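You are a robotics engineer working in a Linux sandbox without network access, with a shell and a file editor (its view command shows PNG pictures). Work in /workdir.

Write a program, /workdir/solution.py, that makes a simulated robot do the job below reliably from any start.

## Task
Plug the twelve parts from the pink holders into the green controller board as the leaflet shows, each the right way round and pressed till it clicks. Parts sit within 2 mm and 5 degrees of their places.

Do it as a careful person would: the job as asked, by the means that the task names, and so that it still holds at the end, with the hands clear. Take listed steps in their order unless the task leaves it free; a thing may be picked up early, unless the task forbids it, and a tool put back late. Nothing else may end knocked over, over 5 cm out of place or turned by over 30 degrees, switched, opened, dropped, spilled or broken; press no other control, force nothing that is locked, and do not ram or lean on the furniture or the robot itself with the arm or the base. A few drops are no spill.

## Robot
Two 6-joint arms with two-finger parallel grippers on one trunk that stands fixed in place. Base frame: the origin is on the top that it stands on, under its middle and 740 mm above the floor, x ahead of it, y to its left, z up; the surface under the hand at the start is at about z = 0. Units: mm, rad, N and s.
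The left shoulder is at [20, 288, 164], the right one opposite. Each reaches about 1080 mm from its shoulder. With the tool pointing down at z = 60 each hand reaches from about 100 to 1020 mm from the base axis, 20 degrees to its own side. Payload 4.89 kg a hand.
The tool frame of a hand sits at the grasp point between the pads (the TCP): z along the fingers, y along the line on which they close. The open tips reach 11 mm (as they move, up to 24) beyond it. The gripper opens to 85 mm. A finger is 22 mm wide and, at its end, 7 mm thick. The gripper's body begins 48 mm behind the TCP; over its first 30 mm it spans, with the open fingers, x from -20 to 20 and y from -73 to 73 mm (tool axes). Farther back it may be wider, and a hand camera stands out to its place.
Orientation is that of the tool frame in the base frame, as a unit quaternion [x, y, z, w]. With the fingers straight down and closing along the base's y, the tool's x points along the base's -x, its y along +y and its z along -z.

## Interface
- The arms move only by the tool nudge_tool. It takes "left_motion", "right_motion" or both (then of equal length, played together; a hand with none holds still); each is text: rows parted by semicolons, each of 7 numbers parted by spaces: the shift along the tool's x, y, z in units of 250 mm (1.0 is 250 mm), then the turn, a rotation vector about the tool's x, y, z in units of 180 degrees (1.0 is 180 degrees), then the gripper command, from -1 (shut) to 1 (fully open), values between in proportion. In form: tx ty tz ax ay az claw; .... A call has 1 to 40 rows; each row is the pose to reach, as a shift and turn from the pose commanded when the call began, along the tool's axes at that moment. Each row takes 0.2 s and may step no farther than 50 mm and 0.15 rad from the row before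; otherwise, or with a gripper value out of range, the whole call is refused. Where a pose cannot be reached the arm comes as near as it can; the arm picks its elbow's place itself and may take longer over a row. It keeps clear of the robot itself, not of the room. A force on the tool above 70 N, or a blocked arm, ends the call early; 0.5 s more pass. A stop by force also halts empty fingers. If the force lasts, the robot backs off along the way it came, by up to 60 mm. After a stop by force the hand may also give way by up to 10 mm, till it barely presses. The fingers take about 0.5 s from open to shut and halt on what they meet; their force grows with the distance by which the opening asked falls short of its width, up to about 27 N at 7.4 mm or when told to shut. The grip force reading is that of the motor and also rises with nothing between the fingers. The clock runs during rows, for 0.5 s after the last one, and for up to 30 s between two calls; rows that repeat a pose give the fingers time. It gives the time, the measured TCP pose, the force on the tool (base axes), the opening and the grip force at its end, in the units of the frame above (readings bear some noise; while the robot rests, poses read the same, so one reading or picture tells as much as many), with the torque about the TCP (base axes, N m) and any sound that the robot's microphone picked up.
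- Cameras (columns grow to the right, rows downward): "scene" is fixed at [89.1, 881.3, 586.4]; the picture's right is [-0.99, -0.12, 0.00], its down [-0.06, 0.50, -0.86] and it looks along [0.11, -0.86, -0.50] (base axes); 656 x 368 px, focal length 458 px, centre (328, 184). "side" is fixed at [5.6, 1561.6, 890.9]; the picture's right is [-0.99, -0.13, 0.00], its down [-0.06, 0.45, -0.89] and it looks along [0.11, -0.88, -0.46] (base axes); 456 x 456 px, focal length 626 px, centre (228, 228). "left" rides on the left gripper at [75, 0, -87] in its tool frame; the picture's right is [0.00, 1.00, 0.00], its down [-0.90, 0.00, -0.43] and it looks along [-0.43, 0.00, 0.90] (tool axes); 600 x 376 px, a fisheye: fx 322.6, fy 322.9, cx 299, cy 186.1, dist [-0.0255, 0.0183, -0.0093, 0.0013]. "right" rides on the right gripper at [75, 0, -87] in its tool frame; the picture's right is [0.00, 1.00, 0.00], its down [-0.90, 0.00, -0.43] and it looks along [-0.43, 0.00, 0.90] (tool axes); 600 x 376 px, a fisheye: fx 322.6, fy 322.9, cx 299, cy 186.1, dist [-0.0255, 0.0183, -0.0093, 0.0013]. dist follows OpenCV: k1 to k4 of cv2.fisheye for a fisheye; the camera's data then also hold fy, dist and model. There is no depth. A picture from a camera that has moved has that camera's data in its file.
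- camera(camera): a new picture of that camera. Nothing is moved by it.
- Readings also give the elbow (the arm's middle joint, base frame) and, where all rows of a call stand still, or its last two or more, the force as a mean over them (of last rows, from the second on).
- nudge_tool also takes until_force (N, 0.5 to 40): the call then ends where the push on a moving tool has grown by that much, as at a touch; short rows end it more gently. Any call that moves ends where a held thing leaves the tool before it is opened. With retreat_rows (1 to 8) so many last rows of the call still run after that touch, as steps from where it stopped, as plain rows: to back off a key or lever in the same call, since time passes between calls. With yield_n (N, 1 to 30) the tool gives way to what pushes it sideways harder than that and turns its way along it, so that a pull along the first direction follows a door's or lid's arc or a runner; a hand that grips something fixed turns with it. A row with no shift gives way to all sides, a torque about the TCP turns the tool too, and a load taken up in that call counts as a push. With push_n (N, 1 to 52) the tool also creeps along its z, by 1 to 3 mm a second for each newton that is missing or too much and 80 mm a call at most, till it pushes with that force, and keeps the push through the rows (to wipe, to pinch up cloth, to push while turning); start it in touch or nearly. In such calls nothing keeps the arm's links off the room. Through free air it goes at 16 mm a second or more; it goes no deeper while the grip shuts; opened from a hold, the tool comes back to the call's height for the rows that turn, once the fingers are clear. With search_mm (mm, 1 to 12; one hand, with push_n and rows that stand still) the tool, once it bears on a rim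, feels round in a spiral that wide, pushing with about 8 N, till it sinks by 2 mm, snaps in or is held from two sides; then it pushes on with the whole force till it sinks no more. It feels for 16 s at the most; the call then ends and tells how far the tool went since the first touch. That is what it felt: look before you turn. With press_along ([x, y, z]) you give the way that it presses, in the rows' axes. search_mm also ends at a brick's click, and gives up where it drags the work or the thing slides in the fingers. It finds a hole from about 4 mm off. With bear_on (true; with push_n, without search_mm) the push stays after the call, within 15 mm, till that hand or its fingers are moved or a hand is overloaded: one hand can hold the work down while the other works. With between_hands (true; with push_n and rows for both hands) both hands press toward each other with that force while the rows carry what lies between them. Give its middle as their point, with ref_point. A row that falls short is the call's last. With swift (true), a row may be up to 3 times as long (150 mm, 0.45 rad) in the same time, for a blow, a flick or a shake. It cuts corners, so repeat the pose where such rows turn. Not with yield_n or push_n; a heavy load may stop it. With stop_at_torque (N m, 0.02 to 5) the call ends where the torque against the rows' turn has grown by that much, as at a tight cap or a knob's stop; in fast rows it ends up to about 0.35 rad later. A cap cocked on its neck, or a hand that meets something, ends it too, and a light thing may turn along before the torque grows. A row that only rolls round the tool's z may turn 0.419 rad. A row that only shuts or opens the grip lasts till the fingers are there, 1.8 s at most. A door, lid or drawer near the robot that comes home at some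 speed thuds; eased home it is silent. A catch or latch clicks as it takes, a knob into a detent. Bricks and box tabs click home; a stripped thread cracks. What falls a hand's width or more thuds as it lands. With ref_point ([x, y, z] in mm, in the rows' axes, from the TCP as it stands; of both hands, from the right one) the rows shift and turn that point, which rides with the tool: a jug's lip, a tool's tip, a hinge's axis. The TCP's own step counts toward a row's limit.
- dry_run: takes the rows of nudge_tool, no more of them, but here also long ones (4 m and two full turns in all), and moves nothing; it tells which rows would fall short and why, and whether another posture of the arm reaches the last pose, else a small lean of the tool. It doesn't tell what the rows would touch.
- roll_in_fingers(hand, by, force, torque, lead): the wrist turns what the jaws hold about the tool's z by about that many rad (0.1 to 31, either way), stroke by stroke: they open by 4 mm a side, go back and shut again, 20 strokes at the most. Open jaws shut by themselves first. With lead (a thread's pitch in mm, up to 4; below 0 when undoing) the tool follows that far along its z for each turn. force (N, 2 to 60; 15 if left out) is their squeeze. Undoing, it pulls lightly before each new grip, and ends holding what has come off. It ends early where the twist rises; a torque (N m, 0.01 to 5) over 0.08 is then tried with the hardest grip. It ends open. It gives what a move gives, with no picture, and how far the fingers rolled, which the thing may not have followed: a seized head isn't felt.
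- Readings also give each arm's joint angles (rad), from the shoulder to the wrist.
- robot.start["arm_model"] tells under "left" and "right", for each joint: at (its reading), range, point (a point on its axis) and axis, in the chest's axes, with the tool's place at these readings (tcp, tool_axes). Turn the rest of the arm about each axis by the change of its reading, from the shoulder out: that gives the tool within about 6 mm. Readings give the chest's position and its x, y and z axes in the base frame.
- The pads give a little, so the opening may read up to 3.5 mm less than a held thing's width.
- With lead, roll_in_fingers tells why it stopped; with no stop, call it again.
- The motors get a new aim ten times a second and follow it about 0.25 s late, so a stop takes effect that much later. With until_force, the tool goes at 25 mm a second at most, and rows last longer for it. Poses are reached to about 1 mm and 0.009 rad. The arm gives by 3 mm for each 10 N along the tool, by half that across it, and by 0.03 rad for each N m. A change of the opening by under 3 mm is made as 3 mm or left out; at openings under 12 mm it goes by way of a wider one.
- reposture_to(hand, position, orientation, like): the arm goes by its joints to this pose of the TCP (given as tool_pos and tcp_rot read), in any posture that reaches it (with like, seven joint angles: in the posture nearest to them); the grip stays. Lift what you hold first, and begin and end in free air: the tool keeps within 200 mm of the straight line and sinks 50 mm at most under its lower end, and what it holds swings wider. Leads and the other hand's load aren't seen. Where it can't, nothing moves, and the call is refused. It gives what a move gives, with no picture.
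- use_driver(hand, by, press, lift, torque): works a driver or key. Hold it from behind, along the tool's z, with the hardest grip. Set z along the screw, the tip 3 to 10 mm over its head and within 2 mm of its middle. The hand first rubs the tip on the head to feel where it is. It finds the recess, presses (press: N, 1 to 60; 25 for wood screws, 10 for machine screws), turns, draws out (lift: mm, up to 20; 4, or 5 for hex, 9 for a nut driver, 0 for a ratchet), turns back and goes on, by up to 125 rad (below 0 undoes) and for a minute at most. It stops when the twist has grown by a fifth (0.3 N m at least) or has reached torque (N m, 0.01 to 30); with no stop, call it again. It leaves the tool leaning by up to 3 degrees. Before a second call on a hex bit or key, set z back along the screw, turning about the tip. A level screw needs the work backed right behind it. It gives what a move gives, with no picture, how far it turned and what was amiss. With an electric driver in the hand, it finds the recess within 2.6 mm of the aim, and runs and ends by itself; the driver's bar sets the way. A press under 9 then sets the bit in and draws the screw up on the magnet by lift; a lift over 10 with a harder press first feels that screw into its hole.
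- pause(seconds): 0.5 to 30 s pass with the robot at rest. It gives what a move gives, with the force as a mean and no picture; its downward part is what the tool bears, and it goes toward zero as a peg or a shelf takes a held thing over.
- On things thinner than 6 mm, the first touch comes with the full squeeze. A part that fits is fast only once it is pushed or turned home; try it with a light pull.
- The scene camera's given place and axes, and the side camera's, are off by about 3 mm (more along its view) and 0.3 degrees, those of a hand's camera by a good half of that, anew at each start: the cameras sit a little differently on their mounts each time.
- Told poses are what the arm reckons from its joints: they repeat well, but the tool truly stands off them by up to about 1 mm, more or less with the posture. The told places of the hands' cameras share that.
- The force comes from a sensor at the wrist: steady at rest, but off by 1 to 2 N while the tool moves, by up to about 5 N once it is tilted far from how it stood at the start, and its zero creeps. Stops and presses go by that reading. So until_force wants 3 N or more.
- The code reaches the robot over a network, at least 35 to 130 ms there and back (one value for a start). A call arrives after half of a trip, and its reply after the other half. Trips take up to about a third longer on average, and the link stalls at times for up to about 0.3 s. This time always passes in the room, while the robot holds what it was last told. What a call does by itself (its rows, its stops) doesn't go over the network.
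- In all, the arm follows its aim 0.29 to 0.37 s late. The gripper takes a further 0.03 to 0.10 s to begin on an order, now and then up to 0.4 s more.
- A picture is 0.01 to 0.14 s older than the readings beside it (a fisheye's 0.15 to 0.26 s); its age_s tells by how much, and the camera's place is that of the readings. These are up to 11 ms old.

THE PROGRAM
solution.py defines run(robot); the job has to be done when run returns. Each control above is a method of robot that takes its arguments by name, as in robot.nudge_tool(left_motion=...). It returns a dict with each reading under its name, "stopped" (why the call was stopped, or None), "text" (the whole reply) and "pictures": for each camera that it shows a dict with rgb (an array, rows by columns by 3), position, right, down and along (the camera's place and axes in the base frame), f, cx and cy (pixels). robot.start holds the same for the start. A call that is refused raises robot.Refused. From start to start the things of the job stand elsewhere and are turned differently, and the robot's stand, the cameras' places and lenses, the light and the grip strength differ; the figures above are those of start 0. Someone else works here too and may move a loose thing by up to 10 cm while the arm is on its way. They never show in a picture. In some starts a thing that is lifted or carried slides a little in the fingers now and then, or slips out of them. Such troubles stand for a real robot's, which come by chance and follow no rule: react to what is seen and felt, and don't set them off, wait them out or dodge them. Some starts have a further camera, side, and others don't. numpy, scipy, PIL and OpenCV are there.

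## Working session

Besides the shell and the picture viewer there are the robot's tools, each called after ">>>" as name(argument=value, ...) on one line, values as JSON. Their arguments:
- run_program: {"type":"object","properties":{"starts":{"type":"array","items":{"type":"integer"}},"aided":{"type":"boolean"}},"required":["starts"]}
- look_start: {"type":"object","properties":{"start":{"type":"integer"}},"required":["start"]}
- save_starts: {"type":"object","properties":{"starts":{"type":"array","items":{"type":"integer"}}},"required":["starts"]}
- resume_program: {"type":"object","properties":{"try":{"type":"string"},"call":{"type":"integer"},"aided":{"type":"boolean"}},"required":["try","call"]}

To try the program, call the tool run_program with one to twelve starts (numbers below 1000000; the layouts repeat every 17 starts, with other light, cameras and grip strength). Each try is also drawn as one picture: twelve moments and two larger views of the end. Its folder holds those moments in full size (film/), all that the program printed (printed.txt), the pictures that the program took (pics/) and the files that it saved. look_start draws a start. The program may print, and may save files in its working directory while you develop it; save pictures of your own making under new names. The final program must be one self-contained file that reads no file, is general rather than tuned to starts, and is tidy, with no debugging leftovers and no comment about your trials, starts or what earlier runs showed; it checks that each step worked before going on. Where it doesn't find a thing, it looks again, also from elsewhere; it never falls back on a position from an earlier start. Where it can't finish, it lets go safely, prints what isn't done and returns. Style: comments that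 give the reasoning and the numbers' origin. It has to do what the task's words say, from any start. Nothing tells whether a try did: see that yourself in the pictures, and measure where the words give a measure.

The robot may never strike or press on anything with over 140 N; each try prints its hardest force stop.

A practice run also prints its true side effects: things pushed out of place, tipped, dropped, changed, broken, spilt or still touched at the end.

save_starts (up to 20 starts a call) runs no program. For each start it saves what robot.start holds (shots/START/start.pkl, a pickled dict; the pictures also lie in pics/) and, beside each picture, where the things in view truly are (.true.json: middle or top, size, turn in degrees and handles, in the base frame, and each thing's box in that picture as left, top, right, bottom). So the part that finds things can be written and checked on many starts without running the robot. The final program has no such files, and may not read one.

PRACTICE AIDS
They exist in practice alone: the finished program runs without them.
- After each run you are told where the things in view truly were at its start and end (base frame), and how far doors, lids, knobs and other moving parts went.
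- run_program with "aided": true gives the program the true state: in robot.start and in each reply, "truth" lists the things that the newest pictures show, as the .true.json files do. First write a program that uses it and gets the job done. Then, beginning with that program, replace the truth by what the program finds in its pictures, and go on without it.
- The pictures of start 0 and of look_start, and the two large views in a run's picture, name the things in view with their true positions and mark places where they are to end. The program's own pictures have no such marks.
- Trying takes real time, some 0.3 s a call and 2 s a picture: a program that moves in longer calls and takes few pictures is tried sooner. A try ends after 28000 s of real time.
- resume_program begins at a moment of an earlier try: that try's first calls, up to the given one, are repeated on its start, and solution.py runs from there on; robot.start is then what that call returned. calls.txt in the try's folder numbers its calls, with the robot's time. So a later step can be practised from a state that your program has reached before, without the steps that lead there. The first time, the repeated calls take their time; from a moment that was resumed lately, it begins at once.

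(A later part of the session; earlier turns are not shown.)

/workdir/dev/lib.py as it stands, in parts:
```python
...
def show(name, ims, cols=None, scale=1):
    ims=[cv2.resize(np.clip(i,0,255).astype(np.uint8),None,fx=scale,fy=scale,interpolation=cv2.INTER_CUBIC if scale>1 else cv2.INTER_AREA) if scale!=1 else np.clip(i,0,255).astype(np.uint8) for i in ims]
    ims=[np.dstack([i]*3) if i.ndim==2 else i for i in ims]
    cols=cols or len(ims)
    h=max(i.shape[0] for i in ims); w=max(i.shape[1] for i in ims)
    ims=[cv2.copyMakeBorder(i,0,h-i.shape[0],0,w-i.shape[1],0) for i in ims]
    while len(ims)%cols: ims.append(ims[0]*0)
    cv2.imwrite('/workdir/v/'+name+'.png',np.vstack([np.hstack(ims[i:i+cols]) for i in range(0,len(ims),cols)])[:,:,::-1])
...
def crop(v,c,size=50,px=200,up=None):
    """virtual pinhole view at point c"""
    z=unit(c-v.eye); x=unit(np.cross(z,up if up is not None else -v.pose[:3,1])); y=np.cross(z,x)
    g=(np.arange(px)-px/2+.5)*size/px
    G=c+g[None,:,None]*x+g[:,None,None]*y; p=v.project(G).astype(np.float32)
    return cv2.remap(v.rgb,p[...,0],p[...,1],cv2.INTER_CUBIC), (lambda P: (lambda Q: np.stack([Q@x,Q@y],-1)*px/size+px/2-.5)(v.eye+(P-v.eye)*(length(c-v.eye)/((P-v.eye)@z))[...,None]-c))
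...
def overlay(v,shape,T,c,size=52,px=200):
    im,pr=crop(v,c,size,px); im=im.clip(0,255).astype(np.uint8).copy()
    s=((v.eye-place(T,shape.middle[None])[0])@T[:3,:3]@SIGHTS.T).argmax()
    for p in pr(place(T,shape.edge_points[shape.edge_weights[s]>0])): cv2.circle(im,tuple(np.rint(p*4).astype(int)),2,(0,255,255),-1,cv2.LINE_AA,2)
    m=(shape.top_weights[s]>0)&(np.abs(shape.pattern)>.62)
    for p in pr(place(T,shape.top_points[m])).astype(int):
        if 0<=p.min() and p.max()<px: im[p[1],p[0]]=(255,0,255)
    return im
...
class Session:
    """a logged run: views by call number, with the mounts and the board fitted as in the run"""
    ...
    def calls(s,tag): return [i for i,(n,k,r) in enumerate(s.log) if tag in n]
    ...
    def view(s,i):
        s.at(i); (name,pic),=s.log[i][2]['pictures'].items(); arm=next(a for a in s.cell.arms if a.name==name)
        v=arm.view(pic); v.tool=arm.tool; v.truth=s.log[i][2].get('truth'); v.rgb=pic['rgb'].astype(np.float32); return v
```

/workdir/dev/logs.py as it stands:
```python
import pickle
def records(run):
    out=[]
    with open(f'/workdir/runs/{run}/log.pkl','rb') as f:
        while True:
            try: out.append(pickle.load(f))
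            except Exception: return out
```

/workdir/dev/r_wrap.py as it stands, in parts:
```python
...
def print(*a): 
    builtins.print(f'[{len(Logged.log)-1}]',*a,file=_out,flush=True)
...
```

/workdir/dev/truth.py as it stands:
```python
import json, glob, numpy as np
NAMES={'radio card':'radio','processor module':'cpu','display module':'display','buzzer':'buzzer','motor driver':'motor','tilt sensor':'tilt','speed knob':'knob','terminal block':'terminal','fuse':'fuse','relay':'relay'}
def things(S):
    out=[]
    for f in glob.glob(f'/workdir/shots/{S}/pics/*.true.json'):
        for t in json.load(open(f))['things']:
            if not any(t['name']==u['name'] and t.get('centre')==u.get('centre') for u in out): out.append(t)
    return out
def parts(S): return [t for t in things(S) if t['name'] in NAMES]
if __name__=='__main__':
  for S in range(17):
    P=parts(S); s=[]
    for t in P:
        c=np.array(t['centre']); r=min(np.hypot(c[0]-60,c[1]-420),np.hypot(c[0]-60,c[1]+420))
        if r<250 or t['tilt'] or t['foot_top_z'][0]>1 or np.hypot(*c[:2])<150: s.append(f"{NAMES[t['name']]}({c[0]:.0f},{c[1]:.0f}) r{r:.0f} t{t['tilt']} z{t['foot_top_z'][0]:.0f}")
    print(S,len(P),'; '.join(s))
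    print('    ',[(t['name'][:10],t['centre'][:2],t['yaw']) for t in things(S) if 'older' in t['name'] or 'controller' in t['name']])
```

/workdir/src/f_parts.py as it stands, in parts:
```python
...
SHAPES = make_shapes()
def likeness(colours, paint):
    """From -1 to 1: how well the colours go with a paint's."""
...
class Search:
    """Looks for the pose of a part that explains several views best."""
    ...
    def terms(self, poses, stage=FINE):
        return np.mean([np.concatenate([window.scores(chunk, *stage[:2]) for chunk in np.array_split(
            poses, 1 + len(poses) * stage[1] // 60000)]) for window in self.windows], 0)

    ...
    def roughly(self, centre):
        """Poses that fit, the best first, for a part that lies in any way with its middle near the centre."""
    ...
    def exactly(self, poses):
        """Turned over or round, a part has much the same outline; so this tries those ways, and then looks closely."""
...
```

>>> resume_program(try="runs/017_start9", call=147, aided=true)

```text
start 9: the program ran to its end; ended at 347 s after 21 calls; force stops 0; side effects: none; picture: runs/018_start9/film.png
truly, at the start (base frame, mm): radio card middle [301.0, 103.0, 13.0], turned -161.0 degrees; processor module middle [463.0, 267.0, 8.0], turned -107.0 degrees; display module middle [266.0, -457.0, 10.0], turned 79.0 degrees; buzzer middle [143.0, -130.0, 10.0], turned -96.0 degrees; motor driver middle [131.0, 18.0, 12.0], turned -107.0 degrees; tilt sensor middle [210.0, 102.0, 8.0], turned 91.0 degrees; speed knob middle [330.0, -187.0, 9.0], turned -170.0 degrees; motor driver middle [358.0, -251.0, 12.0], turned -36.0 degrees; terminal block middle [355.0, 129.0, 11.0], turned 87.0 degrees; fuse middle [63.0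, 195.0, 13.0], turned 64.0 degrees; relay middle [71.0, -302.0, 14.0], turned 138.0 degrees; terminal block middle [115.0, -71.0, 11.0], turned 79.0 degrees; controller leaflet middle [523.0, -6.0, 133.0], turned -100.0 degrees; module holder middle [245.0, -290.0, 8.0], turned -90.0 degrees
truly, at the end (base frame, mm): radio card middle [313.0, 47.0, 23.0], turned -91.0 degrees; processor module middle [313.0, -11.0, 22.0], turned -90.0 degrees; display module middle [313.0, -69.0, 24.0], turned -90.0 degrees; buzzer middle [313.0, -127.0, 24.0], turned -87.0 degrees; motor driver middle [131.0, 18.0, 12.0], turned -107.0 degrees; tilt sensor middle [210.0, 102.0, 8.0], turned 91.0 degrees; speed knob middle [330.0, -187.0, 9.0], turned -170.0 degrees; motor driver middle [358.0, -251.0, 12.0], turned -36.0 degrees; terminal block middle [355.0, 129.0, 11.0], turned 87.0 degrees; fuse middle [63.0, 195.0, 13.0], turned 64.0 degrees; relay middle [71.0, -302.0, 14.0], turned 138.0 degrees; terminal block middle [115.0, -71.0, 11.0], turned 79.0 degrees; module holder middle [245.0, -290.0, 8.0], turned -90.0 degrees; controller leaflet middle [523.0, -6.0, 133.0], turned -100.0 degrees; module holder middle [245.0, 210.0, 8.0], turned -90.0 degrees
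```

```bash
cd /workdir; cat runs/018_start9/out.txt; python - <<'E'
import sys; sys.path.insert(0,'dev')
from lib import *
L=records('018_start9'); ims=[]
for n,k,r in L:
    if n.startswith('camera'):
        ims.append(r['pictures']['left']['rgb'][130:330,200:400]); print([(t['centre'],t['yaw'],t['tilt']) for t in r['truth'] if t['name']=='buzzer'])
show('a',ims,scale=1.3)
E
```

```text
[0] start [ 0.  0.  0. -0.  0. -0.] [-0.1  0.2  1.4] [-0.03  0.    0.01] 23.8 None 308.2 stopped in row 5 (left hand): it sank and bears again, or is held from two sides; the commanded pose is now the measured one [[-0.1, -0.8, -0.5]] [([313.0, -127.0, 29.0], -83.0, 2)]
[3] aim40 [ 0.25  0.18 -6.79 -0.11  0.3  39.97] [0.3 0.2 0.1] [-0.02  0.02  0.  ] 23.8 None 313.1  [] [([313.0, -127.0, 36.0], -123.0, 2)]
[4] push40 [ 0.27  2.03 -0.57  0.43 -0.68 39.36] [-0.7  0.2  1.5] [ 0.02 -0.02  0.01] 23.8 None 319.7 stopped in row 5 (left hand): it sank and bears again, or is held from two sides; the commanded pose is now the measured one [[1.5, 0.8, -0.9]] [([314.0, -126.0, 30.0], -122.0, 0)]
[6] wiggle40 [-0.12  1.7  -0.08  0.27 -0.85 39.05] [-2.1  0.1 14.4] [0.02 0.01 0.06] 23.8 None 323.0  [] [([314.0, -127.0, 30.0], -119.0, 0)]
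[10] aim0 [-0.41 -0.57 -6.12  0.07  0.24  0.16] [ 0.2 -0.2  0.7] [0.03 0.01 0.02] 23.8 None 327.9  [] [([312.0, -128.0, 36.0], -80.0, 1)]
[11] push0 [ 0.26  0.41  0.51  0.37 -1.28 -0.16] [0.2 0.  1.7] [ 0.   -0.04  0.02] 23.8 None 334.1 stopped in row 5 (left hand): it sank and bears again, or is held from two sides; the commanded pose is now the measured one [[0.3, 1.1, -0.2]] [([313.0, -127.0, 29.0], -80.0, 1)]
[13] wiggle0 [-0.18  0.02  7.2   0.38 -1.44 -0.49] [-1.4  2.8 11.3] [-0.01  0.06  0.31] 24.1 snap 337.5  [] [([313.0, -127.0, 24.0], -88.0, 0)]
[15] open [-0.08  0.03  7.2   0.38 -1.44 -0.65] [ 0.1 -0.1  0.4] [0.02 0.   0.  ] 31.7 None 339.4  [] [([313.0, -127.0, 24.0], -87.0, 0)]
[18] over [  0.1    0.64 -14.3    0.34  -0.48   0.33] [-0.2 -0.3  0.3] [ 0.06 -0.05  0.  ] 0.0 None 343.2  [] [([313.0, -127.0, 24.0], -87.0, 0)]
[19] press [-0.53  0.23 -7.51  0.26 -0.56  0.49] [-5.9  5.6 31.1] [ 0.02  0.07 -0.09] 0.0 None 345.9  [] [([313.0, -127.0, 24.0], -87.0, 0)]
[20] up [  0.56   0.67 -24.99   0.25  -0.24   0.33] [0.2 0.2 0. ] [-0.01  0.01 -0.02] 0.0 None 347.1  [] [([313.0, -127.0, 24.0], -87.0, 0)]
[21] real 67 cpu 3 MB 247
[([314.0, -126.0, 30.0], -122.0, 0)]
[([314.0, -127.0, 30.0], -119.0, 0)]
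[([313.0, -127.0, 29.0], -80.0, 1)]
[([313.0, -127.0, 24.0], -88.0, 0)]
[([313.0, -127.0, 24.0], -87.0, 0)]
```

View /workdir/v/a.png

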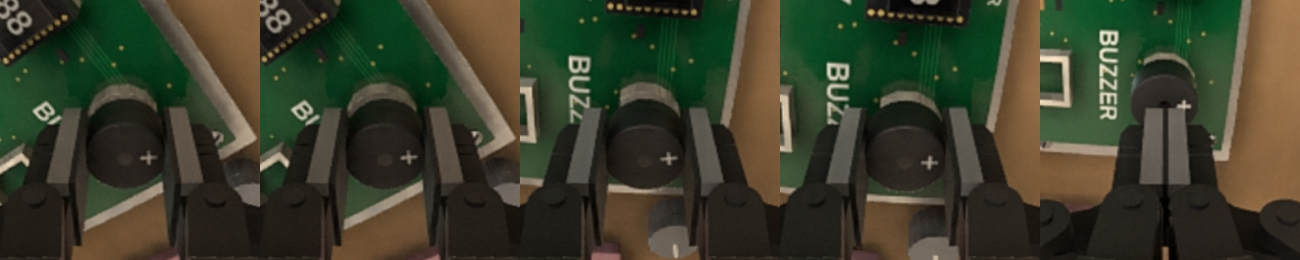

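```bash
cd /workdir; python - <<'E'
import sys; sys.path.insert(0,'dev')
from lib import *
S=Session('017_start16'); ims=[]
for lo,hi in ((187,198),(215,226),(238,249),(262,273)):
    V=[S.view(i) for i in S.calls('examine/see/look') if lo<i<hi]
    t=[t for t in V[0].truth if t['name']=='speed knob'][0]; c=np.array(t['centre'])
    se=Search(SHAPES['knob'],V,c); P=se.exactly(se.roughly(c)); print(t['yaw'],[(P[i,:3,2].round(1).tolist(),se.terms(P[i:i+1])[0].round(2).tolist()) for i in (0,np.argmax(P[:,:3,2]@P[0,:3,2]<0))])
    ims+=[crop(v,c,45,160)[0] for v in V]+[overlay(v,SHAPES['knob'],P[0],c,45,160) for v in V]
show('a',ims,8)
E
```

```text
-93.0 [([1.0, -0.1, -0.0], [0.95, 0.05, 0.43, -0.01]), ([-1.0, 0.0, -0.0], [0.95, 0.04, 0.42, -0.05])]
-64.0 [([0.9, 0.4, 0.0], [0.98, 0.3, 0.39, -0.02]), ([-0.9, -0.4, -0.0], [0.97, 0.32, 0.4, -0.02])]
-151.0 [([-0.5, 0.9, -0.0], [0.97, 0.23, 0.32, -0.02]), ([0.5, -0.9, 0.0], [0.94, 0.24, 0.33, -0.02])]
-150.0 [([-0.5, 0.9, -0.0], [0.98, 0.23, 0.37, -0.03]), ([0.5, -0.9, 0.0], [0.97, 0.24, 0.36, -0.02])]
```

View /workdir/v/a.png

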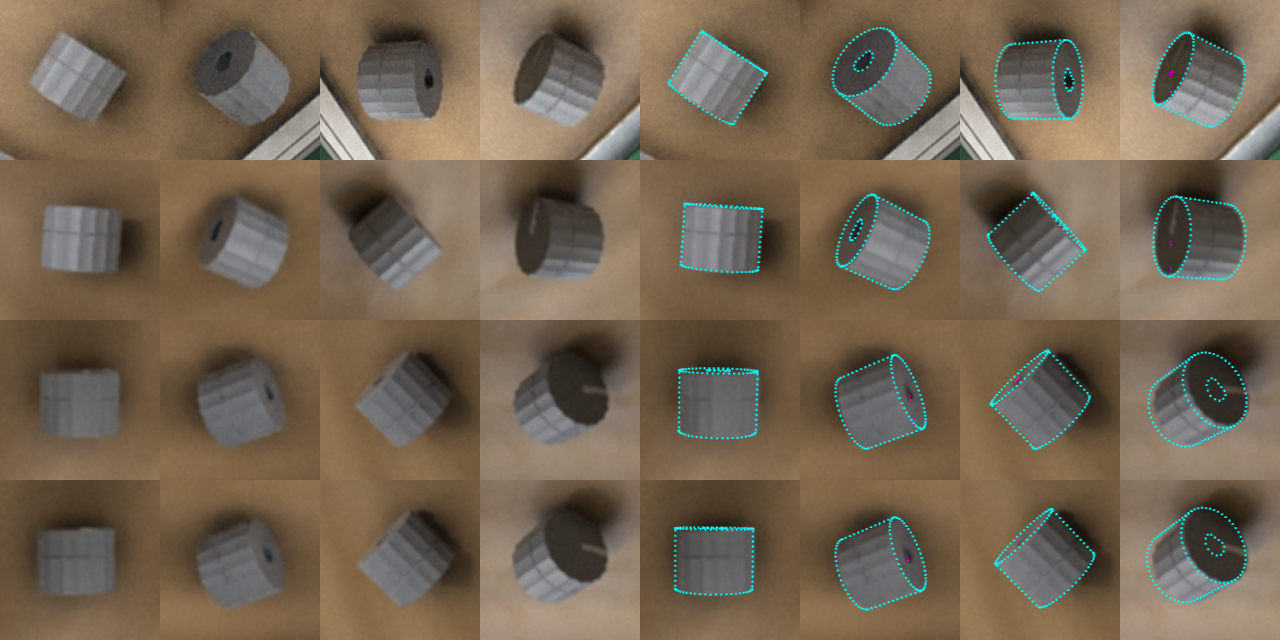

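```bash
cd /workdir; python - <<'E'
import sys; sys.path.insert(0,'dev')
from lib import *
C=pickle.load(open('/tmp/cols.pkl','rb')); ims=[]
def lin(c):
    g=c[:,2]-(c[:,0]+c[:,1])/3; return np.exp(np.c_[g+c[:,0],g,g+c[:,1]])
for f in (lambda c,L:np.c_[(L[:,1]-L[:,0])*3,(L[:,1]-L[:,2])*3], lambda c,L:np.c_[-c[:,0]*250,-c[:,1]*250], lambda c,L:np.c_[-c[:,1]*300,(c[:,2]-2.8)*150]):
    im=np.full((420,420,3),255,np.uint8)
    for k,col in (('board',(0,150,200)),('terminal',(255,0,0))):
        p=np.rint(f(C[k],lin(C[k]))).astype(int).clip(0,419); im[419-p[:,1],p[:,0]]=col
    ims.append(im)
S=Session('017_start16'); v=S.view(427); v2=Session('017_start1').view(440)
show('a',ims); show('b',[v.rgb,v2.rgb,np.dstack([likeness(v.colours,SHAPES['terminal'].colour)*127+128]*3),np.dstack([likeness(v2.colours,SHAPES['terminal'].colour)*127+128]*3)],2)
E
```

```text
(no output)
```

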